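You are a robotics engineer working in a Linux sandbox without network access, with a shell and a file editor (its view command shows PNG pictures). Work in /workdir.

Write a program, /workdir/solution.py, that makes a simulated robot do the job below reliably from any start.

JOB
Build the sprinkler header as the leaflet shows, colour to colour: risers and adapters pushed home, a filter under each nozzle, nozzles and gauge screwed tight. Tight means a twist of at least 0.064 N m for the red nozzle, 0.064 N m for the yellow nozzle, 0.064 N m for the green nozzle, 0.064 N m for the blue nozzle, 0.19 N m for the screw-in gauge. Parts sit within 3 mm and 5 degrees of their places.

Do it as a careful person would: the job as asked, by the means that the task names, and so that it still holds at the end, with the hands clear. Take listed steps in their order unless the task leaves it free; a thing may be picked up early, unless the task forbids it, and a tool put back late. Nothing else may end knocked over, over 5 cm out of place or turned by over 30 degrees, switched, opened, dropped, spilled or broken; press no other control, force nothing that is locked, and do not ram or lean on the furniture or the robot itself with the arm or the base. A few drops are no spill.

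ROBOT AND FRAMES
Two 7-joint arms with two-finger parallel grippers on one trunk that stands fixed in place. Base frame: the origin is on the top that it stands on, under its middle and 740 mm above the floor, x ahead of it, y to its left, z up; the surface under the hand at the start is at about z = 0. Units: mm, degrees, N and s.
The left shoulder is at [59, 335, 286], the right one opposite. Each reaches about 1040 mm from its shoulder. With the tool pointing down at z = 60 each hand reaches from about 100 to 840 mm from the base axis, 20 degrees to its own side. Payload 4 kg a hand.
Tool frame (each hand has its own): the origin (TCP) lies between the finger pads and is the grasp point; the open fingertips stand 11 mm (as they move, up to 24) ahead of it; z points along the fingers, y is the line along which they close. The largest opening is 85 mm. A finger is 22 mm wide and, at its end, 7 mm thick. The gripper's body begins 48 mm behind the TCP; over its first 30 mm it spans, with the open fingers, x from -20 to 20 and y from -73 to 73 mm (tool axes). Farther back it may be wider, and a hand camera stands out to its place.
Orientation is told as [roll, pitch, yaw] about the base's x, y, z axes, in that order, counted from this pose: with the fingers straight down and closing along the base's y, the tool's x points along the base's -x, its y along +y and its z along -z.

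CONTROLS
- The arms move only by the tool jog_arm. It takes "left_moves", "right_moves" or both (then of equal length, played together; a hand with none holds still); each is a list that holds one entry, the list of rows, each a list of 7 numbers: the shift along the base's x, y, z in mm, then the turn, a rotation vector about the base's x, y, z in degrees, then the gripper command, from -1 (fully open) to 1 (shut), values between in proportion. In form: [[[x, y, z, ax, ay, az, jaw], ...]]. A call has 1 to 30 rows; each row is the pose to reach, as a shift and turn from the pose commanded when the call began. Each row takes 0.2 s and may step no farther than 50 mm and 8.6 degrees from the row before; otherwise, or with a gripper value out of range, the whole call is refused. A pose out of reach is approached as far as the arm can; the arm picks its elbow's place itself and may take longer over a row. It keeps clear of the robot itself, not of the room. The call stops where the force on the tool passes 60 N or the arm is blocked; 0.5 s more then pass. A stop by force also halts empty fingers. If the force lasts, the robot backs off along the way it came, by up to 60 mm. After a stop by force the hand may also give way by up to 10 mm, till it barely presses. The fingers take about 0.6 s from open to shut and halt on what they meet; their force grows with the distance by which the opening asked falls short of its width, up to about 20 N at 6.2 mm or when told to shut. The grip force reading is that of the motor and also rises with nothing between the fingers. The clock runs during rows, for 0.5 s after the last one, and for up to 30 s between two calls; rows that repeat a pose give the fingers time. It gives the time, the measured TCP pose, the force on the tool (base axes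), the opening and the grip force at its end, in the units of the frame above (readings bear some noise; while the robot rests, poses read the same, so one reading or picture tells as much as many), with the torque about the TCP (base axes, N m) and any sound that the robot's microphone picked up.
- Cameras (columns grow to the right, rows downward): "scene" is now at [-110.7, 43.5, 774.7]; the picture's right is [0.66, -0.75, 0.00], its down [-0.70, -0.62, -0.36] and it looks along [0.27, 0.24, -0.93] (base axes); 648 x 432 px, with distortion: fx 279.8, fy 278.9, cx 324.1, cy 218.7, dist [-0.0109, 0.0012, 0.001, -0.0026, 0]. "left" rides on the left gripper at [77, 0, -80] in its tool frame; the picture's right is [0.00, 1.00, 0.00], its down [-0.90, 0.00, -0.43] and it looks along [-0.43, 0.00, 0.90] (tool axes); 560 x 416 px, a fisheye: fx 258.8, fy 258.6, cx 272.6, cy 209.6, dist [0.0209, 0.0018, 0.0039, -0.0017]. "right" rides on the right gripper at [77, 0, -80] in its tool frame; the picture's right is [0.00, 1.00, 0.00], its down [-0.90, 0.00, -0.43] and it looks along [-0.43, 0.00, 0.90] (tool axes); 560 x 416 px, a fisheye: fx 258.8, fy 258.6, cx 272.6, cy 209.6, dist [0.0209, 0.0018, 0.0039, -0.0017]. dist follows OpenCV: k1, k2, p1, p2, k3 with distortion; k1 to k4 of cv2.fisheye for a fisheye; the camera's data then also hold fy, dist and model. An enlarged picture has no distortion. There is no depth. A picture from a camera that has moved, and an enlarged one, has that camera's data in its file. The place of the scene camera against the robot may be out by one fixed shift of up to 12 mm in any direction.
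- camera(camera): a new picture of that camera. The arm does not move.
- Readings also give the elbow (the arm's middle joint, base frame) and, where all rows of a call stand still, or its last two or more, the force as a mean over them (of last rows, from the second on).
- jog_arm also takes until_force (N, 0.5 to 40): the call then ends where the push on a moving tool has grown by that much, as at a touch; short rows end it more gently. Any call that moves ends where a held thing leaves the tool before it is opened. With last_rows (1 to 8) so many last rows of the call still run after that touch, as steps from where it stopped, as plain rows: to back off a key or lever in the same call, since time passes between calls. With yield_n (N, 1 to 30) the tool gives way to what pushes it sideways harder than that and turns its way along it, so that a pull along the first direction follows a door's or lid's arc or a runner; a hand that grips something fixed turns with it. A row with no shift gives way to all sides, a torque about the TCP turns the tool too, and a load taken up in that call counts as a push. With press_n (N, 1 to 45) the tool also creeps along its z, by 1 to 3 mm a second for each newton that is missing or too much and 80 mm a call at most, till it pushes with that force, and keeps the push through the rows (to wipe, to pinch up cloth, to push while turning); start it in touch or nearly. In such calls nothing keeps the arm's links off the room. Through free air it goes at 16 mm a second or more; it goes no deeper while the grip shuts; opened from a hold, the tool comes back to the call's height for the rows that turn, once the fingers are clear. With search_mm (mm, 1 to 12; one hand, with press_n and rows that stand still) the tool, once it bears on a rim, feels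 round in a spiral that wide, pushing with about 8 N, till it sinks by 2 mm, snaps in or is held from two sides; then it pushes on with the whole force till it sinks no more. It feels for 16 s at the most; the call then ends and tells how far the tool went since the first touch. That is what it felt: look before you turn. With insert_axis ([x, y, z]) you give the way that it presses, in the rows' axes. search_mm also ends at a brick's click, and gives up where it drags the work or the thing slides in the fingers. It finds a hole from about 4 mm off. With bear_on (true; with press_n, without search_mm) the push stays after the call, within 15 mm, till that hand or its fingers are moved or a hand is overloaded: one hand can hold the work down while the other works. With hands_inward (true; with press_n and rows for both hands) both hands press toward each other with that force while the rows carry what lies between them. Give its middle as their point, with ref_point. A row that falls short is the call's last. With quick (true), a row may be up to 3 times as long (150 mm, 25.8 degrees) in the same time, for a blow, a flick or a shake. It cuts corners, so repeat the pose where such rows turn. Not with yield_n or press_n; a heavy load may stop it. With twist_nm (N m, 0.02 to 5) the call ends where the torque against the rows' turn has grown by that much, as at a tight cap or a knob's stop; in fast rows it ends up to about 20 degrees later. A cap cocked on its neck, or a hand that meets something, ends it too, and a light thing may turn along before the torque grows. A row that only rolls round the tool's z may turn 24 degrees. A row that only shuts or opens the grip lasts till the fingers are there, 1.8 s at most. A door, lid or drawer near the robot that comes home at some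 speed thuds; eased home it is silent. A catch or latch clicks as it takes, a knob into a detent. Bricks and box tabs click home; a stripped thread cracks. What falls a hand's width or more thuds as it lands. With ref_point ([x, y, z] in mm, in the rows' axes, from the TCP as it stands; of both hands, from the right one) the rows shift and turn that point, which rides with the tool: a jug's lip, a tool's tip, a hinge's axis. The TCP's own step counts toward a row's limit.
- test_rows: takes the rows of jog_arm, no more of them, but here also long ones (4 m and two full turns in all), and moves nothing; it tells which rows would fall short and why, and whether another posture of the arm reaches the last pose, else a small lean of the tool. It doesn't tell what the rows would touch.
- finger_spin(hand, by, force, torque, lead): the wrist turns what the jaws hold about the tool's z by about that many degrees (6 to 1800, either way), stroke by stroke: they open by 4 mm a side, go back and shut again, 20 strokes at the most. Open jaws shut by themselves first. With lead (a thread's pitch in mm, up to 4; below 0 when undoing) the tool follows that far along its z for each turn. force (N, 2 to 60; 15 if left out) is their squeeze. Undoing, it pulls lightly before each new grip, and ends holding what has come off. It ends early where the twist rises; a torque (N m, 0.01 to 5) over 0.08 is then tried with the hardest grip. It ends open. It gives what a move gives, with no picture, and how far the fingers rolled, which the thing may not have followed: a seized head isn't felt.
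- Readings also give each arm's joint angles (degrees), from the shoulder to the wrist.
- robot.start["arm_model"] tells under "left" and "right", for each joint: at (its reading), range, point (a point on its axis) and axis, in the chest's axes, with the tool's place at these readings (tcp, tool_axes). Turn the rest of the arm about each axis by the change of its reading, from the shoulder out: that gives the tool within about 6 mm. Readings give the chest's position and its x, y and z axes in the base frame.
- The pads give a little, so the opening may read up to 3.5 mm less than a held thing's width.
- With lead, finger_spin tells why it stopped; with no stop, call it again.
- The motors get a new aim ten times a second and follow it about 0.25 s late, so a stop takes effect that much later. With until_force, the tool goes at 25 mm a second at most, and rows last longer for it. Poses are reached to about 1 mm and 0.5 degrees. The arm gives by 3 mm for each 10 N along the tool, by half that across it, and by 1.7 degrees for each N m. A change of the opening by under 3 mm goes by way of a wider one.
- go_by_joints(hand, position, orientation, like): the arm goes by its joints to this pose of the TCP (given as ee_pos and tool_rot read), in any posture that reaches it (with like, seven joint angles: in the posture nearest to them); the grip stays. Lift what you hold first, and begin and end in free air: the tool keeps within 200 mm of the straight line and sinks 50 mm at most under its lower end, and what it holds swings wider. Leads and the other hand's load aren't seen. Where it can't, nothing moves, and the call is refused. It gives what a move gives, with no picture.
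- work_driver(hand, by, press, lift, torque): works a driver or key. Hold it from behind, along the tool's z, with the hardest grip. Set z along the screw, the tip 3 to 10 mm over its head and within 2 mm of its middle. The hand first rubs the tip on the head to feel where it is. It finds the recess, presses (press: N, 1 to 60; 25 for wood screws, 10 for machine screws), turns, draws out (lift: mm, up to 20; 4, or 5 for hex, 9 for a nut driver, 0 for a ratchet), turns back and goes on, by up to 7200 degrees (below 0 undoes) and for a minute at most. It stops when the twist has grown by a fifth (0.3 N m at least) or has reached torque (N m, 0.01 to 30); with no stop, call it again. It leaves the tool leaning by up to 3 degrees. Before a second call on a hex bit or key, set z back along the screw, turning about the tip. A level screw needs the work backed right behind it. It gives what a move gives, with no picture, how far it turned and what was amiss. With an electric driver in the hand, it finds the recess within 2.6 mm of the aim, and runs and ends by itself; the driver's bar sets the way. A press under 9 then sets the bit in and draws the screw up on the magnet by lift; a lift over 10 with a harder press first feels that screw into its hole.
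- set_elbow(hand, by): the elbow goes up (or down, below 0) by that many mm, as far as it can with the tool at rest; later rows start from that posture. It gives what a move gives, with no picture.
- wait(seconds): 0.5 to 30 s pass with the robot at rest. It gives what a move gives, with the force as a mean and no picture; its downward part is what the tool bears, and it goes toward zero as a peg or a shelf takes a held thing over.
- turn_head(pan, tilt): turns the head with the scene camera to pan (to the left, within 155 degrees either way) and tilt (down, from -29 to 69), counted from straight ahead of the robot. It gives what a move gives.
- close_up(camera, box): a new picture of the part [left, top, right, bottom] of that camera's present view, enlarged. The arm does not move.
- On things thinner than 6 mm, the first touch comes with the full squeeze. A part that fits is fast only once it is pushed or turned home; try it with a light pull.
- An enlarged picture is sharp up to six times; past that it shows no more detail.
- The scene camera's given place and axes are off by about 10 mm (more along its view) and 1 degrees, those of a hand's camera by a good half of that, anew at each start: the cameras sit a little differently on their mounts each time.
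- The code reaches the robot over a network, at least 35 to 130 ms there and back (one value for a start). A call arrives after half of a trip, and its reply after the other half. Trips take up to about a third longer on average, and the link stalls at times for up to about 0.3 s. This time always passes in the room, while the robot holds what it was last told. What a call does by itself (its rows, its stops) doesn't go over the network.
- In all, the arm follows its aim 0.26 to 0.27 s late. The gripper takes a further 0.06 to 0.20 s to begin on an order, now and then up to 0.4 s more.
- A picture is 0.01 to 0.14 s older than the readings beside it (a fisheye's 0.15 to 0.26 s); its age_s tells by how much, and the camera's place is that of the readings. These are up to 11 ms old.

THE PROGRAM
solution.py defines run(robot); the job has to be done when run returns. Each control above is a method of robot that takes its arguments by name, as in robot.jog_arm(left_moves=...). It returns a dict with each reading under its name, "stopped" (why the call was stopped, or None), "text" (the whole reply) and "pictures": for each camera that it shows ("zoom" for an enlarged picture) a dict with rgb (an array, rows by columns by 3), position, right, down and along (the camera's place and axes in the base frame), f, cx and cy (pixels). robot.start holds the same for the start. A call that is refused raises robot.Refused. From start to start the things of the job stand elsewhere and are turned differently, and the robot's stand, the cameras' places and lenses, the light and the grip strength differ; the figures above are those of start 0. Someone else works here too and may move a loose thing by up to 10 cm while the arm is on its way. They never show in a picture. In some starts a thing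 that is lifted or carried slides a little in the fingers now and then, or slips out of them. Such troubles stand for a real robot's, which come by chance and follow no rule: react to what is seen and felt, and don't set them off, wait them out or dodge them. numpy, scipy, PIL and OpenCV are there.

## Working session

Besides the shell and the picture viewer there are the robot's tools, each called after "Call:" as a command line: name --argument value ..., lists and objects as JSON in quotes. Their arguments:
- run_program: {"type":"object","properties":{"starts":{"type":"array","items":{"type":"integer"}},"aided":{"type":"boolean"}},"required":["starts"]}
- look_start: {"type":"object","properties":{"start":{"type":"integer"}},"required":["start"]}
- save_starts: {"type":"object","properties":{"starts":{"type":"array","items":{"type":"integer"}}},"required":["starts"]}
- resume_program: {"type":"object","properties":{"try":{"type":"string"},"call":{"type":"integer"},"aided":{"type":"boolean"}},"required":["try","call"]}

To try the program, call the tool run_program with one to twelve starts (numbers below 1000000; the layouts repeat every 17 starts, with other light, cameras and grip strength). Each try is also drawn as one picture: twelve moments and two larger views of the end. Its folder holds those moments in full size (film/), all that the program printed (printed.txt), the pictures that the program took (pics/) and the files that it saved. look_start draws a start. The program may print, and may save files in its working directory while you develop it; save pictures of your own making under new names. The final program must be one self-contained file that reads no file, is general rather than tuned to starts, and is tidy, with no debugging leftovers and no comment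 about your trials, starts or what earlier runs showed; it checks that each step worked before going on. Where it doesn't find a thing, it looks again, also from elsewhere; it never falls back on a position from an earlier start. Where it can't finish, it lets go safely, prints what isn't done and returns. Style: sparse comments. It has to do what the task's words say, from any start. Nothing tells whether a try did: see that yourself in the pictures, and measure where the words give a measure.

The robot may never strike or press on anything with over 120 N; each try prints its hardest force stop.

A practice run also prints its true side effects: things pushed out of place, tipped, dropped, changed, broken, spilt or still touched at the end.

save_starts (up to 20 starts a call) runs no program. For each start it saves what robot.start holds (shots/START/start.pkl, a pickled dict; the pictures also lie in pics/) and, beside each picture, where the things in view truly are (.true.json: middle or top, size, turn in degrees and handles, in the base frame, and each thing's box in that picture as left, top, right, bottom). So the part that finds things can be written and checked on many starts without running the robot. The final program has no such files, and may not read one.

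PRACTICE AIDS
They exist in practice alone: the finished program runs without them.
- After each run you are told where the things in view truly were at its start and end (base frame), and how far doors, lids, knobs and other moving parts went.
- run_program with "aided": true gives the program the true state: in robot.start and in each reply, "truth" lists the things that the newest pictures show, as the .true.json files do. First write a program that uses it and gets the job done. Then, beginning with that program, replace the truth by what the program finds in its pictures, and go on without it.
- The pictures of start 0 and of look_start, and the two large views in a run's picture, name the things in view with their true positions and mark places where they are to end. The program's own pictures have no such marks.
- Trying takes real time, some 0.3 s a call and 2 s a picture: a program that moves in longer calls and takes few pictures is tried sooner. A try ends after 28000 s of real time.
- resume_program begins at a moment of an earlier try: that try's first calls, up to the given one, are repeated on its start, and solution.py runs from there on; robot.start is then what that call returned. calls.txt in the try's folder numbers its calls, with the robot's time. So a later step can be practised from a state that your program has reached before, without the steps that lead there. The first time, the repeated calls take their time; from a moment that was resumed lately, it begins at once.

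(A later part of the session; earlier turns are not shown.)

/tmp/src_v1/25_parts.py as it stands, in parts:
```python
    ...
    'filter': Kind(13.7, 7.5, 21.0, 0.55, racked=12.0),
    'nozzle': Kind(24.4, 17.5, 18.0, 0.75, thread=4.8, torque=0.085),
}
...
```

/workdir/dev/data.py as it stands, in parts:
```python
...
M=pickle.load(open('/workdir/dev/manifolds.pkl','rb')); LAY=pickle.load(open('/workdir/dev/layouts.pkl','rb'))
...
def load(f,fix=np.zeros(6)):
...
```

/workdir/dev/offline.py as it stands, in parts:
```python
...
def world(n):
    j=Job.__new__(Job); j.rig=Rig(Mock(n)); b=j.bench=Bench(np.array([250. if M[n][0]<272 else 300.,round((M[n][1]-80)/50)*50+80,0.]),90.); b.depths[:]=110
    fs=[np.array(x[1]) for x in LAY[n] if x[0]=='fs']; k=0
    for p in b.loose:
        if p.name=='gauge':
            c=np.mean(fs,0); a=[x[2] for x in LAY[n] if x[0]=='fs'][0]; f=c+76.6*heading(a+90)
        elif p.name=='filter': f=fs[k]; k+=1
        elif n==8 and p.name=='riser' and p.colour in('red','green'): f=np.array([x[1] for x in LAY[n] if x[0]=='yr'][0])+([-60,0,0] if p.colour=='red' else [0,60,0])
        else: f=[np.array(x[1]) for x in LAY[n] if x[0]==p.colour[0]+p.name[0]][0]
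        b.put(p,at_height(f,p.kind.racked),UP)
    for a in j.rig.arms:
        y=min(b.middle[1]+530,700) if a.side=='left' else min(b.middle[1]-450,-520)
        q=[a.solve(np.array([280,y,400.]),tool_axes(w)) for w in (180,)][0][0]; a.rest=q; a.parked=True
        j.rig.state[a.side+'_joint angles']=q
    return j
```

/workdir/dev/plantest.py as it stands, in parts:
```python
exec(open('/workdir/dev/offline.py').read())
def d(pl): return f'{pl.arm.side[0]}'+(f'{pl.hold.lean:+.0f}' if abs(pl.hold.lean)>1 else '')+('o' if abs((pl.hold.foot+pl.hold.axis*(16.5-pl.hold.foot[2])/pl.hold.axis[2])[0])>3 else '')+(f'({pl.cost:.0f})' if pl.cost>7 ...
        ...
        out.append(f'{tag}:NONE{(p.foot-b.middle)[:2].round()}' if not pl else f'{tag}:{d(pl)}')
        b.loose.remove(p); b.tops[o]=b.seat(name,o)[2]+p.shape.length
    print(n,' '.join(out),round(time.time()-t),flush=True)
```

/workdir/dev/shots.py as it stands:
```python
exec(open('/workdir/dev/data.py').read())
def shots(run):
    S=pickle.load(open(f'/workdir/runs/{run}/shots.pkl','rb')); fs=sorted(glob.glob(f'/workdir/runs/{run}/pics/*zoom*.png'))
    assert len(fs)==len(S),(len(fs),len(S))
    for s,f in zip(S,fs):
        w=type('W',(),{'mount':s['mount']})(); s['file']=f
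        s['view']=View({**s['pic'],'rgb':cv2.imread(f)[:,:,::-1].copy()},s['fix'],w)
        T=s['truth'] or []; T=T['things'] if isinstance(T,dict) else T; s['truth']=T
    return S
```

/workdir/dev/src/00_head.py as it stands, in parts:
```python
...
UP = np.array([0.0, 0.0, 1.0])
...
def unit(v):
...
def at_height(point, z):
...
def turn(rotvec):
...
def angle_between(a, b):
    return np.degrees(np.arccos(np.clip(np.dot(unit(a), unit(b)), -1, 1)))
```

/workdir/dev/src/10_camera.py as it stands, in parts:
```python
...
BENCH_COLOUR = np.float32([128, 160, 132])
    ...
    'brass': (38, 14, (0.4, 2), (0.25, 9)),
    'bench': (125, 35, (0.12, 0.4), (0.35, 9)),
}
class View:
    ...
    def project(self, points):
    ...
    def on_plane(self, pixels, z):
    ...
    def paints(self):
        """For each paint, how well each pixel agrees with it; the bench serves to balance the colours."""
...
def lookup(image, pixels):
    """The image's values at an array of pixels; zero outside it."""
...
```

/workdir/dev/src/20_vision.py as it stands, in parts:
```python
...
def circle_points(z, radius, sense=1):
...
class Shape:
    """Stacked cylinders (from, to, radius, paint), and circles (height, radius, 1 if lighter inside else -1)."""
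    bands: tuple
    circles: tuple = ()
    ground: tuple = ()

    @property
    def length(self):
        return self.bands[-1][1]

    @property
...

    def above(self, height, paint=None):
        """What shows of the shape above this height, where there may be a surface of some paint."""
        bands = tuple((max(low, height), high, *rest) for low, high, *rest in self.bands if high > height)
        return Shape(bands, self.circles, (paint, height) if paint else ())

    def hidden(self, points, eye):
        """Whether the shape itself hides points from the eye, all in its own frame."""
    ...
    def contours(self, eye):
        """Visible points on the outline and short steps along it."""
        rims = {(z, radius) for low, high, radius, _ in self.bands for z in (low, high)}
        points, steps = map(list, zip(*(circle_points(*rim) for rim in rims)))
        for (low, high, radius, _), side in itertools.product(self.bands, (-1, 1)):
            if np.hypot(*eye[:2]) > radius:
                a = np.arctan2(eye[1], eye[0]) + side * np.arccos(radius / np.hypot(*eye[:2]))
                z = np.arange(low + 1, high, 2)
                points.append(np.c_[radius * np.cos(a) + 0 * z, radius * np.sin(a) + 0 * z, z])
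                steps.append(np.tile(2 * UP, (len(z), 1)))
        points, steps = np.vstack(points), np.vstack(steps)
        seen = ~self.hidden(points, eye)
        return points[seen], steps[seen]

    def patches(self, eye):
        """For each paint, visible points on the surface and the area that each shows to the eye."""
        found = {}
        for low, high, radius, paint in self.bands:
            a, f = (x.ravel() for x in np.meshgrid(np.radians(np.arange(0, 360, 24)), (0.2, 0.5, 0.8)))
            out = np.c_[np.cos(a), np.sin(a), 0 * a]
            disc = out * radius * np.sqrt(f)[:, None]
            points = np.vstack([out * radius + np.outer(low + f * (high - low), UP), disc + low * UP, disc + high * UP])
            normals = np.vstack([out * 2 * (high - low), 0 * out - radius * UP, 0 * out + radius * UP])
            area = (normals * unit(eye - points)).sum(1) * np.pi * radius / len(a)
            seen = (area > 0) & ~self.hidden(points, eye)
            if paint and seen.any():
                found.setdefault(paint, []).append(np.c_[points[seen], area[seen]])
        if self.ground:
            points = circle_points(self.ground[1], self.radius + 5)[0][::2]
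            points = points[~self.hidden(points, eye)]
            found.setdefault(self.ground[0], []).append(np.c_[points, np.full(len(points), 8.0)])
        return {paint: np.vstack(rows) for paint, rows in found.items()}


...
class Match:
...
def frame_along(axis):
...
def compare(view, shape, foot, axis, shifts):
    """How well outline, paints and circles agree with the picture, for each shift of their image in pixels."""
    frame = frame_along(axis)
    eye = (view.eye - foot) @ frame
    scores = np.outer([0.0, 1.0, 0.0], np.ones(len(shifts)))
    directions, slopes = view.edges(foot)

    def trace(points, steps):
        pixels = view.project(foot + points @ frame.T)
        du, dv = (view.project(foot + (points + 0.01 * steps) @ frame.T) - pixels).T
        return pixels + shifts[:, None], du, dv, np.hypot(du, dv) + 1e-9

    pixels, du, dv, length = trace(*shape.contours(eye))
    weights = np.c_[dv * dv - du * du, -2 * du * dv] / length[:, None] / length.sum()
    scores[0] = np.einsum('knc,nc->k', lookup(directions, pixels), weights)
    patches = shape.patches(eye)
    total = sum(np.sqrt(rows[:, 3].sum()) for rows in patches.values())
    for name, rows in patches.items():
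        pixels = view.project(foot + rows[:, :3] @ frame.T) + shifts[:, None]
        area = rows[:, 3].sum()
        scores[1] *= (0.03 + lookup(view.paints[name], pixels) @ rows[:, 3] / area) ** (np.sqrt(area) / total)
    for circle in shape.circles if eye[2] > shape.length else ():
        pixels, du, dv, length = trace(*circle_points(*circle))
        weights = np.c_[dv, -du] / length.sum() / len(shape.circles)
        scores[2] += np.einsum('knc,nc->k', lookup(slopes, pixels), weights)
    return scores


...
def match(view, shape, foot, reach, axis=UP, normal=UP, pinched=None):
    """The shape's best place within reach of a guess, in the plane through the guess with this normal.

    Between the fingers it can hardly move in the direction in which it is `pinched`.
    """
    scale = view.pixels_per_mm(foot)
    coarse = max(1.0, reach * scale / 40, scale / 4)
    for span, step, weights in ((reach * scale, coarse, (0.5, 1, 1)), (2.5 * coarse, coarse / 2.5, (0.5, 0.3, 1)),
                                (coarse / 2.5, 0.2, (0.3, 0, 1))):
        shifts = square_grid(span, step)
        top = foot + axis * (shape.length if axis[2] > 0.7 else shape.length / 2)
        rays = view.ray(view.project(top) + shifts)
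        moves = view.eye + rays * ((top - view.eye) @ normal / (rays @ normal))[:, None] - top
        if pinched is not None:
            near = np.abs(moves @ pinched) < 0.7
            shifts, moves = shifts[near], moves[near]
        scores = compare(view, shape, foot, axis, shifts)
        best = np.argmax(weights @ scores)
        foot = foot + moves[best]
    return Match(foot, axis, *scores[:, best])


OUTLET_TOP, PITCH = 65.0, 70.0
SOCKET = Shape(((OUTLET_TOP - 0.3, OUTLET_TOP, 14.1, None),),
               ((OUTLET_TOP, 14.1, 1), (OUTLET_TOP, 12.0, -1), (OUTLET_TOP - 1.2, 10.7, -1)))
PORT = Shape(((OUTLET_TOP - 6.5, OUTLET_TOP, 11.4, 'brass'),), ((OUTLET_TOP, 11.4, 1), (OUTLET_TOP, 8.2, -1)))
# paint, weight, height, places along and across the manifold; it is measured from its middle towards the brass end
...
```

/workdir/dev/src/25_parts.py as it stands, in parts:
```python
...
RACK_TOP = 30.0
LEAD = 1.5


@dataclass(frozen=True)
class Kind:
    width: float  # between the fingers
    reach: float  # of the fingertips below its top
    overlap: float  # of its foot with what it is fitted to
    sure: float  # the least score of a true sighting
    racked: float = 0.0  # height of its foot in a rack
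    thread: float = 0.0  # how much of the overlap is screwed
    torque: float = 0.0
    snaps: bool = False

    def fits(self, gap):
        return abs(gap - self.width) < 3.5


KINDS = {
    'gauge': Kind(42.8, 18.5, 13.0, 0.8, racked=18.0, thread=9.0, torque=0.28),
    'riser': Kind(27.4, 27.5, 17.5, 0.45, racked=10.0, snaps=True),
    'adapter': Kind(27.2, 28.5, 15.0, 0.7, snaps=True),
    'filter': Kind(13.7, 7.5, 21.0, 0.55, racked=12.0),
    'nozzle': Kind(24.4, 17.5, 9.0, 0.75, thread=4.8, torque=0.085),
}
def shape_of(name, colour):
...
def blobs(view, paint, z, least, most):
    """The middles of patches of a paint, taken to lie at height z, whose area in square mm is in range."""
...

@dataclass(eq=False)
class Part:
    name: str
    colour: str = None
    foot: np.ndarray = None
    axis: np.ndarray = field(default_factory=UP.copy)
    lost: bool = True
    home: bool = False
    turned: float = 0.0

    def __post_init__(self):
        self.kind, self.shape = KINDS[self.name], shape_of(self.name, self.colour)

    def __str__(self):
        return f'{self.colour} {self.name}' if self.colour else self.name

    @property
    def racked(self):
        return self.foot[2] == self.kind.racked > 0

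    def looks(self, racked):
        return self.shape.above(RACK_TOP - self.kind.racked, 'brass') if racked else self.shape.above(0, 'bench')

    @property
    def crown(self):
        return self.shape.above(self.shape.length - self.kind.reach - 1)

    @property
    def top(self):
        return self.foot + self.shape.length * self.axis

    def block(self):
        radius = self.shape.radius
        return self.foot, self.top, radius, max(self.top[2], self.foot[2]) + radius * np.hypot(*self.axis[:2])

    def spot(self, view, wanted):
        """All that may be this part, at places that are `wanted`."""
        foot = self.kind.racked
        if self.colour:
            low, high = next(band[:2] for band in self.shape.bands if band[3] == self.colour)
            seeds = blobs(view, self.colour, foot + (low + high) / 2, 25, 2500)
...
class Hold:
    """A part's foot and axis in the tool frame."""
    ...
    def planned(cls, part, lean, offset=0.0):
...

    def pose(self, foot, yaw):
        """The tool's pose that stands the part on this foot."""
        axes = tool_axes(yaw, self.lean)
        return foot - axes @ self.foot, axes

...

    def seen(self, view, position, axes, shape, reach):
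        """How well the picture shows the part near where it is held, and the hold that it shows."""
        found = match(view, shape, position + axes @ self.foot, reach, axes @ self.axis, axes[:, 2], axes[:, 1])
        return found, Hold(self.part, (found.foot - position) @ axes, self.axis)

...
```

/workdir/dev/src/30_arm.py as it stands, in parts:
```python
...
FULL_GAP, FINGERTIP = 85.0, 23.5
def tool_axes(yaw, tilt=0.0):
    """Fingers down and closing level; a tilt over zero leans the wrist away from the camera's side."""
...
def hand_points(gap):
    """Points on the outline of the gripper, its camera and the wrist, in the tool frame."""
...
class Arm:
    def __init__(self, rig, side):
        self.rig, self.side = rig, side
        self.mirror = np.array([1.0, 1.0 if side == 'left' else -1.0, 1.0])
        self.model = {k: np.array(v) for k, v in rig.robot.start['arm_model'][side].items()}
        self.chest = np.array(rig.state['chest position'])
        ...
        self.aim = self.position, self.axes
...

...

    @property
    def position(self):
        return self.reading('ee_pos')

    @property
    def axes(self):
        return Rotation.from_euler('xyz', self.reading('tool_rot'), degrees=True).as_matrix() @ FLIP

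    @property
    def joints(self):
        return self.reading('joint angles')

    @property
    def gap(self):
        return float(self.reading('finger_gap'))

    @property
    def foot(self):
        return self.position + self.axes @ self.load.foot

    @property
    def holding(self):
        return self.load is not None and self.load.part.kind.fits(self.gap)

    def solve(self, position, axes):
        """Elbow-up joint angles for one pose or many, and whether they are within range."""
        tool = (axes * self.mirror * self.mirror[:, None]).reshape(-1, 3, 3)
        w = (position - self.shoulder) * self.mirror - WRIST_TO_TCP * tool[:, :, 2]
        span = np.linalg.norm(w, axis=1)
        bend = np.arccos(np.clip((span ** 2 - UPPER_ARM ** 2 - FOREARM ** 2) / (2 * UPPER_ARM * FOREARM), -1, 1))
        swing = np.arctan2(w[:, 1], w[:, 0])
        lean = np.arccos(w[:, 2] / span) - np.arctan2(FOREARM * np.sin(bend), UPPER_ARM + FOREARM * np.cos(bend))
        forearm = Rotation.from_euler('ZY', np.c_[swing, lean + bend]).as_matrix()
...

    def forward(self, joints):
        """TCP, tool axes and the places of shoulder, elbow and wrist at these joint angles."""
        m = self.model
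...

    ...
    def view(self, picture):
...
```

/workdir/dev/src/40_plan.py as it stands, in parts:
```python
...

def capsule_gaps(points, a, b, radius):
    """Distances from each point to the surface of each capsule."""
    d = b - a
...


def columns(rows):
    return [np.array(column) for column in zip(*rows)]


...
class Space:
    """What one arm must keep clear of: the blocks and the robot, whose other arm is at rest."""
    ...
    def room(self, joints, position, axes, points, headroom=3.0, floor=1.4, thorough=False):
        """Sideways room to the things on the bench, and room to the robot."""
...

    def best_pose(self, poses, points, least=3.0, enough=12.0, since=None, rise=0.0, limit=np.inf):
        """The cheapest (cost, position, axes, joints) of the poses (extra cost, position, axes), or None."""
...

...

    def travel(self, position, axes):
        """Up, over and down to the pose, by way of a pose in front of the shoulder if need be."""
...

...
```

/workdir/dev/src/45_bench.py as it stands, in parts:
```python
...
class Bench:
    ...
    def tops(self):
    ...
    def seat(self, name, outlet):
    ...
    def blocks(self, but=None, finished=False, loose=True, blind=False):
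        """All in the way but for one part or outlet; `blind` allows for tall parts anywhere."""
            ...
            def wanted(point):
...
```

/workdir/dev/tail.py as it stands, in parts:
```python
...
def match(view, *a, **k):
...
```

View /tmp/m.png

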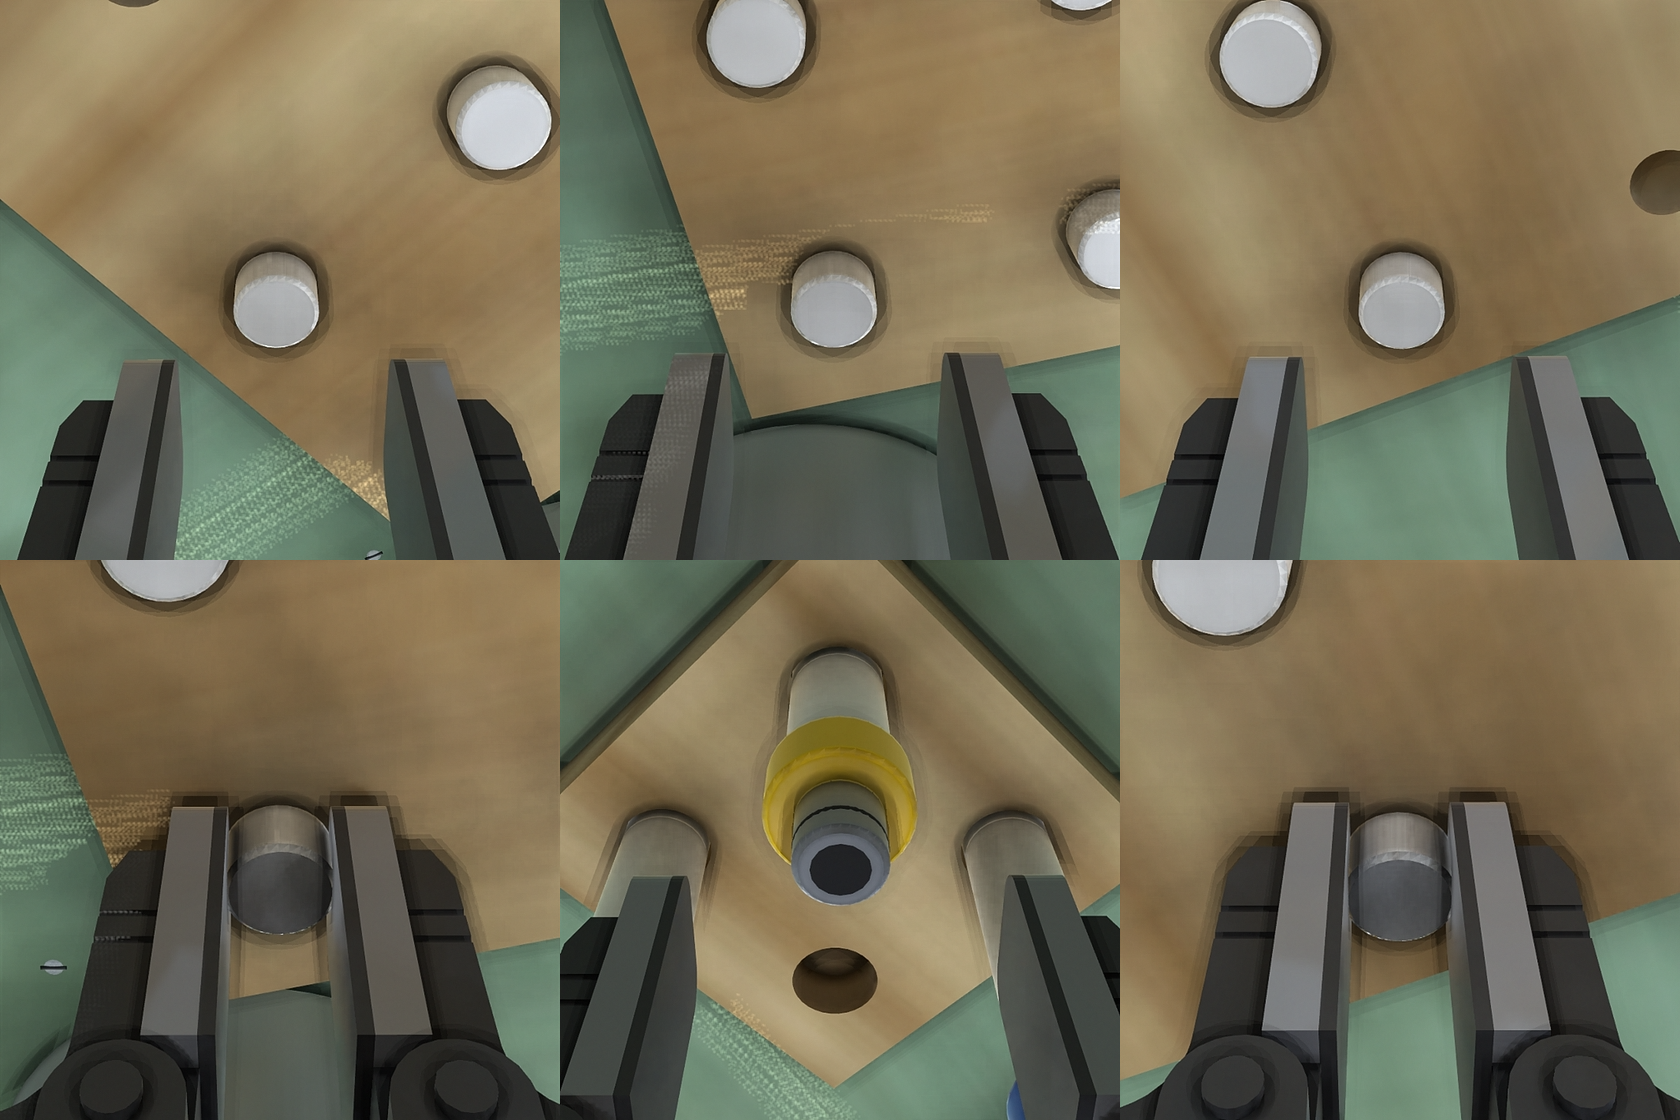

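```bash
cd /workdir; cat > /tmp/v2.py <<'E'
exec(open('/workdir/dev/shots.py').read())
for run in sys.argv[1:]:
  S=shots(run); seen=set()
  for s in S:
    if s['caller']!='pick' or not s['part'] or not KINDS[s['part'][0]].racked: continue
    part=Part(*s['part']); v=s['view']; f=at_height(s['point'],part.kind.racked); sh=part.looks(True); m=match(v,sh,f,6)
    image=v.rgb.astype(np.float32); px=image[::4,::4].reshape(-1,3); r,g,b=px.T
    bench=px[(g>1.07*r)&(g>1.02*b)&(g<1.9*r)&(g>60)&(g<235)]
    if len(bench)>200: image*=BENCH_COLOUR/np.median(bench,0)
    hsv=cv2.cvtColor(image/255,cv2.COLOR_RGB2HSV); out=[]
    fr=frame_along(UP)
    for name,rows in sh.patches((v.eye-m.foot)@fr).items():
        p=v.project(m.foot+rows[:,:3]@fr.T)[None]
        out.append(f'{name} {lookup(v.paints[name],p).mean():.2f} {np.median(lookup(hsv,p)[0],0)}')
    print(s['n'],part,len(bench),'%.2f'%m.score,*out)
E
OMP_NUM_THREADS=1 python3 /tmp/v2.py 021_start3 021_start2 021_start8 018_start2
```

```text
99 gauge 4218 1.20 black 0.73 [65.53  0.22  0.29] grey 0.74 [166.78   0.05   1.05] brass 0.40 [41.24  0.39  0.6 ]
134 red riser 8102 0.93 grey 0.38 [42.71  0.18  0.64] red 0.90 [6.17 0.69 0.61] brass 0.48 [37.16  0.4   0.63]
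161 yellow riser 5598 0.93 grey 0.63 [61.05  0.15  0.7 ] yellow 0.92 [49.56  0.69  0.76] brass 0.29 [41.23  0.37  0.7 ]
189 green riser 7516 1.13 grey 0.86 [75.01  0.09  0.88] green 0.76 [120.55   0.5    0.54] brass 0.48 [40.35  0.4   0.66]
212 blue riser 11954 1.05 grey 0.75 [51.66  0.11  0.77] blue 0.88 [220.22   0.63   0.58] brass 0.29 [40.79  0.36  0.67]
354 filter 3735 1.04 grey 0.86 [60.72  0.03  0.79] brass 0.70 [36.61  0.44  0.61]
358 filter 5521 0.72 grey 0.82 [124.32   0.04   1.  ] brass 0.36 [41.43  0.39  0.82]
362 filter 4304 1.01 grey 0.81 [95.6   0.03  0.97] brass 0.75 [37.88  0.44  0.71]
366 filter 5365 0.65 grey 0.83 [141.21   0.04   1.01] brass 0.29 [41.51  0.38  0.77]
393 filter 3747 1.14 grey 0.86 [52.76  0.03  0.78] brass 0.82 [36.35  0.45  0.6 ]
397 filter 6709 0.79 grey 0.91 [140.89   0.02   0.9 ] brass 0.36 [37.33  0.39  0.62]
427 filter 3506 1.29 grey 0.96 [76.28  0.02  0.82] brass 0.84 [36.35  0.45  0.59]
431 filter 3413 0.67 grey 0.98 [166.94   0.03   0.9 ] brass 0.20 [39.68  0.37  0.67]
438 filter 3571 1.30 grey 0.94 [66.44  0.03  0.78] brass 0.89 [36.4   0.45  0.58]
462 filter 4582 0.97 grey 0.99 [133.99   0.03   0.85] brass 0.42 [39.38  0.39  0.63]
469 filter 4661 0.97 grey 0.99 [141.64   0.02   0.84] brass 0.40 [38.26  0.4   0.63]
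476 filter 4716 0.96 grey 0.99 [145.39   0.02   0.83] brass 0.39 [38.7   0.39  0.62]
102 gauge 6610 1.39 black 0.76 [46.65  0.25  0.3 ] grey 0.77 [95.12  0.02  0.89] brass 0.66 [37.2   0.42  0.61]
127 red riser 7042 0.99 grey 0.49 [40.73  0.17  0.66] red 0.87 [8.49 0.65 0.65] brass 0.47 [36.55  0.41  0.59]
155 yellow riser 4868 0.80 grey 0.27 [53.44  0.2   0.72] yellow 1.00 [49.29  0.74  0.71] brass 0.46 [40.48  0.4   0.68]
183 green riser 8547 0.96 grey 0.52 [58.4   0.16  0.63] green 0.77 [122.11   0.48   0.43] brass 0.56 [40.41  0.41  0.57]
82 gauge 7040 1.19 black 0.77 [42.53  0.22  0.32] grey 0.77 [60.07  0.03  0.85] brass 0.32 [37.39  0.38  0.6 ]
60 gauge 6755 0.80 black 0.83 [44.83  0.28  0.28] grey 0.73 [114.78   0.05   0.75] brass 0.58 [39.92  0.41  0.59]
80 red riser 8440 0.62 grey 0.00 [38.99  0.31  0.59] red 0.74 [12.9   0.64  0.6 ] brass 0.70 [35.99  0.42  0.59]
100 yellow riser 4510 0.87 grey 0.52 [56.85  0.17  0.74] yellow 0.98 [50.05  0.73  0.77] brass 0.29 [42.23  0.37  0.71]
121 green riser 7750 0.95 grey 0.59 [63.29  0.16  0.63] green 0.74 [122.7    0.48   0.45] brass 0.44 [42.65  0.39  0.58]
140 blue riser 7092 0.94 grey 0.58 [57.45  0.15  0.73] blue 0.69 [219.31   0.51   0.54] brass 0.33 [41.86  0.38  0.69]
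247 filter 4061 1.43 grey 0.97 [76.47  0.05  0.96] brass 1.00 [37.82  0.47  0.69]
265 filter 3435 1.33 grey 0.95 [76.26  0.06  0.77] brass 0.85 [40.04  0.43  0.54]
283 filter 6405 0.88 grey 0.88 [73.72  0.06  0.78] brass 0.41 [42.5   0.38  0.61]
301 filter 6561 0.75 grey 0.97 [102.85   0.04   0.93] brass 0.25 [43.22  0.35  0.74]
```

```bash
cd /workdir; python3 - <<'E'
p='/workdir/dev/offline.py'; s=open(p).read()
s=s.replace("f=np.array([x[1] for x in LAY[n] if x[0]=='yr'][0])+([-60,0,0] if p.colour=='red' else [0,60,0])","f=[158,412] if p.colour=='red' else [168,471]")
open(p,'w').write(s)
p='/workdir/dev/plantest.py'; s=open(p).read()
s=s.replace("b.loose.remove(p); b.tops[o]=b.seat(name,o)[2]+p.shape.length","b.loose.remove(p); p.foot=b.seat(name,o); b.stacks[o].append(p)")
open(p,'w').write(s)
p='/workdir/dev/src/25_parts.py'; s=open(p).read()
s=s.replace("Kind(24.4, 17.5, 9.0,","Kind(24.4, 17.5, 18.0,")
open(p,'w').write(s)
E
(OMP_NUM_THREADS=1 timeout 550 python3 dev/plantest.py 0 1 2 3 4 5 6 7 8 > /tmp/p1.txt 2>&1 &); OMP_NUM_THREADS=1 timeout 550 python3 dev/plantest.py 9 10 11 12 13 14 15 16 > /tmp/p2.txt 2>&1; sleep 20; cat /tmp/p1.txt /tmp/p2.txt
```

```text
0 [ga [-38. 153.] l-10o(92)] [yn [-39.  47.] ro] [gn [  32. -174.] ro] g:l rr:l-4o(77) yr:l gr:l br:l ra:ro ya:r ga:l-10 ba:r f:l f:l f:l f:r rn:r yn:r gn:r bn:r 14
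1 [ya [-40. -78.] r] g:r rr:l yr:l gr:l br:l ra:r-10 ya:r ga:r ba:r f:l f:l f:l f:l rn:l yn:r-20(95) gn:l bn:r-10(102) 12
2 [yn [41. 57.] r] g:r rr:r yr:l-4 gr:l-20(73) br:l ra:r ya:r ga:ro ba:r-20(79) f:l f:l f:l f:l rn:l-10(88) yn:r gn:l bn:r 10
3 [ya [-37.  45.] ro] [yn [-42. -94.] r] g:l-4(77) rr:l-10(75) yr:lo gr:l br:l ra:l-4o(77) ya:r ga:l-20(73) ba:l-30(93) f:l f:l f:r f:r rn:r-20(102) yn:r gn:r bn:r 24
4 [ra [-34.  17.] ro] [ya [ 33. -56.] ro] g:l rr:l yr:l gr:l br:l ra:r+20(75) ya:r+10 ga:l-30(86) ba:r+10(78) f:l f:l f:l f:l rn:r-20(100) yn:r-10(94) gn:l bn:r 16
5 [ra [31. 40.] l-4o(82)] [ya [-30. -12.] ro(70)] [rn [ -39. -141.] r] [bn [  44. -158.] r] g:l rr:l yr:l gr:l br:l ra:l-4 ya:r+10 ga:l-30(87) ba:r+10o(94) f:l f:l f:l f:r rn:l-4(74) yn:r+10(93) gn:r bn:r 24
6 [rn [ -31. -172.] lo] [yn [-36.  -9.] ro] g:r rr:l-4 yr:l gr:l br:l ra:r-20(76) ya:r ga:r ba:r f:l f:l f:l f:l rn:l yn:r gn:l bn:r 18
7 [yn [-39.  33.] lo] g:l-4(77) rr:ro(92) yr:r gr:r br:r ra:r-4 ya:ro ga:r ba:r f:l-20(78) f:l-20(80) f:l f:l+10 rn:l yn:r gn:l bn:l 12
8 [bn [ 40. -59.] l] g:r rr:NONE[-92. 332.] yr:l-4 gr:l-10 br:l-10 ra:r ya:r-20o(99) ga:r ba:r-10o(93) f:l f:l f:l f:r rn:l-10(92) yn:r gn:l-20(96) bn:l 14
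9 [ya [35.  8.] ro] [rn [ 34. -61.] lo] g:r rr:l-20o(122) yr:l gr:lo br:l-4 ra:r ya:r ga:r ba:r f:l f:l f:l f:l rn:l yn:r gn:l bn:r 23
10 [ya [-36. -80.] ro] [bn [ -46. -140.] r] g:l-4(75) rr:l-20(108) yr:l gr:l br:l ra:r ya:r ga:r-20(79) ba:ro f:l f:l f:l f:l rn:l yn:r gn:r-10(102) bn:r 23
11 [rn [-142. -120.] r-20(78)] g:r rr:r yr:l gr:l-10 br:l ra:r+4o(98) ya:ro ga:r-10 ba:r f:l f:l f:l f:l rn:l yn:r-4(91) gn:l-10(106) bn:r-10(80) 16
12 [rn [ -23. -131.] NONE] g:l rr:l yr:l gr:l br:l ra:r+10(82) ya:r ga:l ba:r-10(83) f:l f:l f:r f:r rn:NONE[ -23. -131.] yn:r gn:r bn:r 12
13 [rn [-200.  -67.] r-30(110)] g:r rr:r+10(73) yr:l gr:l br:l ra:r-10o(76) ya:l-10o(99) ga:r-20(77) ba:r f:l f:l f:l f:l rn:r yn:r-20(98) gn:l-10(106) bn:r 20
14 [ra [-31.  45.] lo] [ya [ 28. -34.] l-4o(100)] [rn [-180.  -31.] l-20(100)] [gn [ 43. -98.] r-10(77)] g:r rr:l yr:r gr:r br:r ra:l ya:l-10 ga:lo(72) ba:r-4 f:r f:r f:r f:r rn:l yn:l gn:r-4(71) bn:r-20(98) 36
15 g:r rr:r yr:l gr:l-10 br:l ra:l ya:lo ga:r ba:l f:r-10 f:r-4 f:r-4 f:ro rn:l yn:l gn:l bn:l 4
16 [ya [-68.  25.] r+10(71)] [rn [ 42. -80.] r-4] [yn [-45. -30.] r-4(89)] [bn [-42. -89.] r] g:l rr:l yr:lo gr:l br:l ra:l-10 ya:r+10 ga:l-10 ba:l-20(72) f:l f:l f:l f:l rn:l yn:l gn:r-4(92) bn:r 34
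```

```bash
cd /workdir; cat > /tmp/d8.py <<'E'
exec(open('/workdir/dev/offline.py').read())
print(M[12], [x for x in LAY[12] if x[0]=='rn'])
j=world(8); b=j.bench; print(b.middle)
g=b.loose.pop(0); g.foot=b.seat('gauge',0); b.stacks[0].append(g)
p=b.loose[0]; blocks=b.blocks(p)
for arm in j.rig.arms:
  sp=Space(arm,blocks)
  for lean in (0,10,-10,20,-20,30,-30,40,-40,50,-50,60,-60,75,90):
    best=[]
    for off in (0,6,-6):
      h=Hold.planned(p,lean,off); yaws=np.arange(0,360,3); P,A=h.pose(p.foot,yaws); q,ok=arm.solve(P,A); ok&=arm.solve(P+70*UP,A)[1]
      for i in np.flatnonzero(ok):
        r=sp.room(q[i],P[i],A[i],hand_points(41.4),thorough=True); best.append((round(min(r[0],r[1]-7),1),round(r[0],1),round(r[1]),int(yaws[i]),off))
    print(arm.side,lean,len(best),sorted(best)[::-1][:2])
E
OMP_NUM_THREADS=1 python3 /tmp/d8.py 2>&1 | sed 's/np.float64//g'
```

```text
((276.0), (280.0), (90.0)) [('rn', (277.0, 149.0, 13.0), -124.0)]
[250.  80.   0.]
left 0 0 []
left 10 0 []
left -10 0 []
left 20 0 []
left -20 22 [((-7.7), (-7.7), 65, 234, 6), ((-8.1), (-8.1), 64, 195, 6)]
left 30 0 []
left -30 131 [((0.2), (0.2), 45, 267, -6), ((-0.8), (-0.8), 46, 264, -6)]
left 40 0 []
left -40 174 [((-5.9), (-5.9), 47, 177, -6), ((-5.9), (-5.9), 46, 267, -6)]
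left 50 0 []
left -50 209 [((-3.2), (-3.2), 56, 267, 6), ((-3.8), (-3.8), 53, 165, 6)]
left 60 0 []
left -60 234 [((2.9), (4.4), 10, 327, 6), ((1.8), (1.8), 14, 324, 6)]
left 75 0 []
left 90 0 []
right 0 0 []
right 10 70 [((-6.0), (-6.0), 8, 297, 0), ((-7.1), (-7.1), 2, 288, -6)]
right -10 34 [((-6.0), (-6.0), 8, 117, 0), ((-7.1), (-7.1), 2, 108, 6)]
right 20 128 [((2.5), (2.5), 16, 324, 6), ((1.2), (1.2), 14, 321, 6)]
right -20 98 [((1.2), (1.2), 14, 141, -6), ((0.3), (0.3), 13, 138, -6)]
right 30 141 [((-2.8), (-2.8), 29, 330, 6), ((-5.3), (-5.3), 26, 327, 6)]
right -30 123 [((-3.3), (-3.3), 29, 150, -6), ((-5.3), (-5.3), 26, 147, -6)]
right 40 114 [((-7.0), (-7.0), 38, 330, 6), ((-7.4), (-6.9), 0, 285, -6)]
right -40 114 [((-7.0), (-7.0), 38, 150, -6), ((-7.4), (-6.9), 0, 105, 6)]
right 50 96 [((-7.5), (-7.5), 44, 324, 0), ((-7.7), (-7.7), 50, 336, -6)]
right -50 96 [((-7.5), (-7.5), 44, 144, 0), ((-7.7), (-7.7), 50, 156, 6)]
right 60 72 [((-7.8), (-7.8), 43, 321, 6), ((-8.1), (-8.1), 44, 324, 6)]
right -60 72 [((-7.8), (-7.8), 43, 141, -6), ((-8.1), (-8.1), 44, 144, -6)]
right 75 48 [((-10.5), (-10.5), 39, 312, 6), ((-11.6), (-11.6), 45, 315, 0)]
right 90 28 [((-49.1), (-49.1), 46, 315, 0), ((-53.4), (-53.4), 47, 315, -6)]
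```

```bash
cd /workdir; cp -r dev/src /tmp/src_v2; python3 - <<'E'
import pickle
s=pickle.load(open('/workdir/shots/0/start.pkl','rb')); print(s['arm_model']['left']['range'])
def edit(name, *pairs):
    p='/workdir/dev/src/'+name; s=open(p).read()
    for a,b in pairs:
        assert s.count(a)==1,(name,s.count(a),a)
        s=s.replace(a,b)
    open(p,'w').write(s)
open('/workdir/dev/edit.py','w').write('''def edit(name, *pairs):
    p='/workdir/dev/src/'+name; s=open(p).read()
    for a,b in pairs:
        assert s.count(a)==1,(name,s.count(a),a)
        s=s.replace(a,b)
    open(p,'w').write(s)
def between(name, a, b, new):
    p='/workdir/dev/src/'+name; s=open(p).read()
    assert s.count(a)==1,(name,s.count(a),a)
    i=s.index(a); j=s.index(b,i+len(a)) if b else len(s)
    open(p,'w').write(s[:i]+new+s[j:])
''')
exec(open('/workdir/dev/edit.py').read())
gaps=open('/workdir/dev/src/40_plan.py').read()
gaps=gaps[gaps.index('def capsule_gaps'):gaps.index('def columns')]
edit('40_plan.py',(gaps,''))
edit('00_head.py',("""    return np.degrees(np.arccos(np.clip(np.dot(unit(a), unit(b)), -1, 1)))

""","""    return np.degrees(np.arccos(np.clip(np.dot(unit(a), unit(b)), -1, 1)))


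def bearing_of(v):
    return np.degrees(np.arctan2(v[1], v[0]))


"""+gaps[:-1]))
edit('10_camera.py',("""    'bench': (125""","""    'wood': (37, 14, (0.26, 0.62), (0.2, 9)),
    'bench': (125"""))
edit('20_vision.py',
('''    """Stacked cylinders (from, to, radius, paint), and circles (height, radius, 1 if lighter inside else -1)."""
''','''    """Stacked cylinders (from, to, radius, paint), circles (height, radius, 1 if lighter inside else -1),
    and the paint and level of the ground round it."""
'''),
('''    def above(self, height, paint=None):
        """What shows of the shape above this height, where there may be a surface of some paint."""
        bands = tuple((max(low, height), high, *rest) for low, high, *rest in self.bands if high > height)
        return Shape(bands, self.circles, (paint, height) if paint else ())
''','''    @property
    def rims(self):
        return {(z, radius) for low, high, radius, _ in self.bands for z in (low, high)}

    def above(self, height):
        bands = tuple((max(low, height), high, *rest) for low, high, *rest in self.bands if high > height)
        return replace(self, bands=bands)

    def surroundings(self, foot, axis):
        ends = np.array([at_height(foot + z * axis, self.ground[1]) for z in (0, self.length)])
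        middles = np.linspace(*ends, int(np.linalg.norm(ends[1] - ends[0]) / 15) + 1)
        points = (middles[:, None] + circle_points(0, self.radius + 5)[0][::2]).reshape(-1, 3)
        return points[capsule_gaps(points, ends[:1], ends[1:], self.radius + 4.5)[:, 0] > 0]
'''),
('''        rims = {(z, radius) for low, high, radius, _ in self.bands for z in (low, high)}
        points, steps = map(list, zip(*(circle_points(*rim) for rim in rims)))
''','''        points, steps = map(list, zip(*(circle_points(*rim) for rim in self.rims)))
'''),
('''        if self.ground:
            points = circle_points(self.ground[1], self.radius + 5)[0][::2]
            points = points[~self.hidden(points, eye)]
            found.setdefault(self.ground[0], []).append(np.c_[points, np.full(len(points), 8.0)])
''',''),
('''    patches = shape.patches(eye)
''','''    patches = shape.patches(eye)
    if shape.ground:
        points = (shape.surroundings(foot, axis) - foot) @ frame
        points = points[~shape.hidden(points, eye)]
        patches[shape.ground[0]] = np.c_[points, np.full(len(points), 8.0)]
'''),
('''    return Match(foot, axis, *scores[:, best])

''','''    return Match(foot, axis, *scores[:, best])


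def best_match(matches):
    return max(matches, key=lambda found: found.score)

'''))
between('25_parts.py','@dataclass(eq=False)\nclass Part','@dataclass\nclass Hold','''@dataclass(eq=False)
class Part:
    name: str
    colour: str = None
    foot: np.ndarray = None
    axis: np.ndarray = field(default_factory=UP.copy)
    hole: np.ndarray = None  # where its foot stands in the rack
    lost: bool = True
    home: bool = False
    turned: float = 0.0

    def __post_init__(self):
        self.kind, self.shape = KINDS[self.name], shape_of(self.name, self.colour)

    def __str__(self):
        return f'{self.colour} {self.name}' if self.colour else self.name

    @property
    def top(self):
        return self.foot + self.shape.length * self.axis

    @property
    def tilt(self):
        return round(angle_between(self.axis, UP))

    @property
    def crown(self):
        return self.shape.above(self.shape.length - self.kind.reach - 1)

    @property
    def mark(self):
        """How far from the foot the part is most striking."""
        low, high = next(band[:2] for band in self.shape.bands if band[3] in (self.colour or 'grey', self.colour or 'black'))
        return (low + high) / 2

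    def clearance(self, axis):
        """How high the foot is over a surface on which the part rests."""
        return max(0, *(radius * np.hypot(*axis[:2]) - z * axis[2] for z, radius in self.shape.rims))

    def ground(self, foot, axis):
        return RACK_TOP if foot[2] - self.clearance(axis) > 5 else 0.0

    def looks(self, foot, axis=UP):
        ground = self.ground(foot, axis)
        shape = self.shape.above(ground - foot[2]) if axis[2] > 0.99 else self.shape
        return replace(shape, ground=('wood' if ground else 'bench', ground))

    def blocks(self):
        slant = np.hypot(*self.axis[:2])
        ends = [(*(self.foot + np.outer(band[:2], self.axis)), band[2]) for band in self.shape.bands]
        return [(a, b, radius, max(a[2], b[2]) + radius * slant) for a, b, radius in ends]

    def spot(self, view, wanted):
        """All that may be this part as it is laid out, at places that are `wanted`."""
        z = self.kind.racked
        if self.colour:
            seeds = blobs(view, self.colour, z + self.mark, 25, 2500)
        else:
            area = np.pi * self.shape.radius ** 2
            seeds = blobs(view, 'white', z + self.shape.length, 0.3 * area, 3 * area)
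        return [match(view, self.looks(z * UP), at_height(seed, z), 14) for seed in seeds if wanted(seed)]

    def refine(self, view, foot, axis, reach, swings=((-12, -6, 6, 12), (-3, 3), (-1.5, 1.5))):
        """The best match near a guess; a lying part is also swung round."""
        shape = self.looks(foot, axis)
        best = match(view, shape, foot, reach, axis)
        for angles in swings if abs(axis[2]) < 0.99 else ():
            pivot = foot + self.mark * axis
            best = best_match([best] + [match(view, shape, pivot - self.mark * swung, reach, swung)
                                        for swung in turn(np.outer(angles, UP)) @ axis])
            foot, axis, reach = best.foot, best.axis, 3
        return best

    def identify(self, view, point):
        """The best match, in any way in which the part may come to rest, with its mark in line with the point."""
        axes = [turn([0, tilt, 0]) @ UP for tilt in self.kind.tilts]
        rests = [(axis, ground + self.clearance(axis)) for axis in axes for ground in (0, RACK_TOP)]
        rests += [(UP, self.kind.racked)] if self.kind.racked else []
        feet = [view.on_plane(view.project(point), z + self.mark * axis[2]) - self.mark * axis for axis, z in rests]
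        swings = (range(15, 360, 15), (-8, -4, 4, 8))
        return best_match(self.refine(view, foot, axis, 14, swings) for foot, (axis, _) in zip(feet, rests))

    def suspects(self, view, wanted):
        """Places at which the view may show this part, in whatever way it rests; the likeliest first."""
        area = self.shape.radius ** 2
        seeds = [seed for paint in ([self.colour] if self.colour else ['grey', 'black'][:1 + (self.name == 'gauge')])
                 for seed in blobs(view, paint, self.shape.radius, 0.3 * area, 14 * area) if wanted(seed)]
        found = sorted((self.identify(view, seed) for seed in seeds[:12]), key=lambda found: -found.score)
        return [each.foot + self.mark * each.axis for each in found if each.score > 0.25]


''')
edit('25_parts.py',
("""    sure: float  # the least score of a true sighting
""","""    sure: float  # the least score of a true sighting
    tilts: tuple  # at which it can rest
"""),
("Kind(42.8, 18.5, 13.0, 0.8, ","Kind(42.8, 18.5, 13.0, 0.8, (0, 59, 90, 180), "),
("Kind(27.4, 27.5, 17.5, 0.45, ","Kind(27.4, 27.5, 17.5, 0.45, (0, 87.5), "),
("Kind(27.2, 28.5, 15.0, 0.7, ","Kind(27.2, 28.5, 15.0, 0.7, (0, 90, 180), "),
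("Kind(13.7, 7.5, 21.0, 0.55, ","Kind(13.7, 7.5, 21.0, 0.55, (0, 85.5, 180), "),
("Kind(24.4, 17.5, 18.0, 0.75, ","Kind(24.4, 17.5, 18.0, 0.75, (0, 90, 180), "))
between('25_parts.py','    def pose(self, foot, yaw):','    def seen(','''    @property
    def inverted(self):
        """A part that is held so can only be laid on its side."""
        return abs(self.lean) > 110

    @property
    def contact(self):
        """How long a piece of the part's thickest length is between the pads."""
        shape = self.part.shape
        along = np.hstack([np.arange(low, high) for low, high, radius, _ in shape.bands if radius > shape.radius - 0.5])
        x, _, z = (self.foot + np.outer(along, self.axis)).T
        return ((np.abs(x) < 11) & (z < FINGERTIP - 2)).sum()

    def pose(self, foot, yaw, tilt=None):
        """The tool's pose that has the part on this foot; unless told, at the tilt at which it is put down."""
        if tilt is None:
            tilt = -90 * np.sign(self.lean) * self.inverted
        axes = tool_axes(yaw, self.lean + tilt)
        return foot - axes @ self.foot, axes

    def pick_poses(self):
        part = self.part
        if part.tilt in (0, 180):
            return self.pose(part.foot, YAWS, part.tilt)
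        tilt = angle_between(part.axis, UP)
        return self.pose(part.foot, bearing_of(part.axis) + np.array([0, 180]), np.array([tilt, -tilt]))

    def outline(self):
        points = np.vstack([circle_points(*rim)[0][::5] for rim in self.part.shape.rims])
        return self.foot + points @ frame_along(self.axis).T

''')
edit('25_parts.py',("LEAD = 1.5\n","LEAD = 1.5\nYAWS = np.arange(0, 360, 5)\n"))
edit('30_arm.py',("""    def forward(self, joints):
""","""    def ceiling(self, position, axes):
        \"\"\"How high the tool can go straight up from a pose.\"\"\"
        levels = np.arange(position[2], max(position[2], 540) + 1, 5)
        q, _ = self.solve(at_height(position, 0) + np.outer(levels, UP), np.tile(axes, (len(levels), 1, 1)))
        low, high = self.model['range'].T
        beyond = (q[:, 3] < low[3] + 12) | (q[:, 3] > high[3]) | (q[:, 5] > high[5] - 1)
        return levels[np.argmax(np.r_[beyond[1:], True])]

    def forward(self, joints):
"""))
between('40_plan.py','    def best_pose(','    def travel(','''    def best_pose(self, poses, points, extra=0.0, least=3.0, enough=12.0, floor=1.4, since=None, rise=0.0, limit=np.inf):
        """The cheapest (cost, position, axes, joints) of the poses, given as positions and axes; or None."""
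        positions, axes = poses
        joints, ok = self.arm.solve(positions, axes)
        ok &= self.arm.solve(positions + rise * UP, axes)[1]
        costs = extra + 0.1 * np.abs(joints - (self.arm.joints if since is None else since)).max(1)
        costs += 0.1 * np.maximum(np.abs(joints[:, 6]) - 120, 0)
        best = None
        for i in sorted(np.flatnonzero(ok), key=lambda i: costs[i]):
            if costs[i] > limit:
                break
            bench, robot = self.room(joints[i], positions[i], axes[i], points, 2.0, floor)
            cost = costs[i] + 4 * max(enough - bench, 0) + max(35 - robot, 0)
            if bench >= least and robot >= 10 and cost < limit:
                limit, best = cost, (cost, positions[i], axes[i], joints[i])
        return best

    def clear(self, first, last, lift, points):
        """Whether a swing of the joints keeps clear; it begins by `lift` off the place that `first` gives."""
        rooms = []
        for t in np.linspace(0, 1, int(np.abs(last - first).max() / 5) + 3):
            joints = first + t * (last - first)
            position, axes, _ = self.arm.forward(joints)
            bench, robot = self.room(joints, position + (1 - t) * lift, axes, points, 18.0, 62.0)
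            if bench < 12:
                return False
            rooms.append(robot)
        return min(rooms) > min(15, rooms[0] - 2, rooms[-1] - 2)

    def route(self, start, goal, points):
        """The lowest two places, over the start and the goal, between which a swing of the joints is clear."""
        (a, a_axes, a_joints), (b, b_axes) = start, goal
        a_top, b_top = self.arm.ceiling(a, a_axes), self.arm.ceiling(b, b_axes)
        for level in np.arange(min(a[2], b[2]), max(a_top, b_top) + 20, 20):
            ends = at_height(a, np.clip(level, a[2], a_top)), at_height(b, np.clip(level, b[2], b_top))
            (first, first_ok), (last, _) = self.arm.solve(ends[0], a_axes), self.arm.solve(ends[1], b_axes)
            lift = np.zeros(3)
            if level <= a[2] or not first_ok or abs(a_joints[2]) > 30:
                first, lift = a_joints, ends[0] - a
            if self.clear(first, last, lift, points):
                return ends

''')
E
grep -n "thorough" dev/src/*.py; git -C /workdir status 2>/dev/null | head -1
```

```text
[[-175.0, 175.0], [-126.0, 126.0], [-175.0, 175.0], [2.0, 145.0], [-175.0, 175.0], [-117.0, 117.0], [-175.0, 175.0]]
dev/src/40_plan.py:32:    def room(self, joints, position, axes, points, headroom=3.0, floor=1.4, thorough=False):
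dev/src/40_plan.py:36:        if bench < 0 and not thorough:
```

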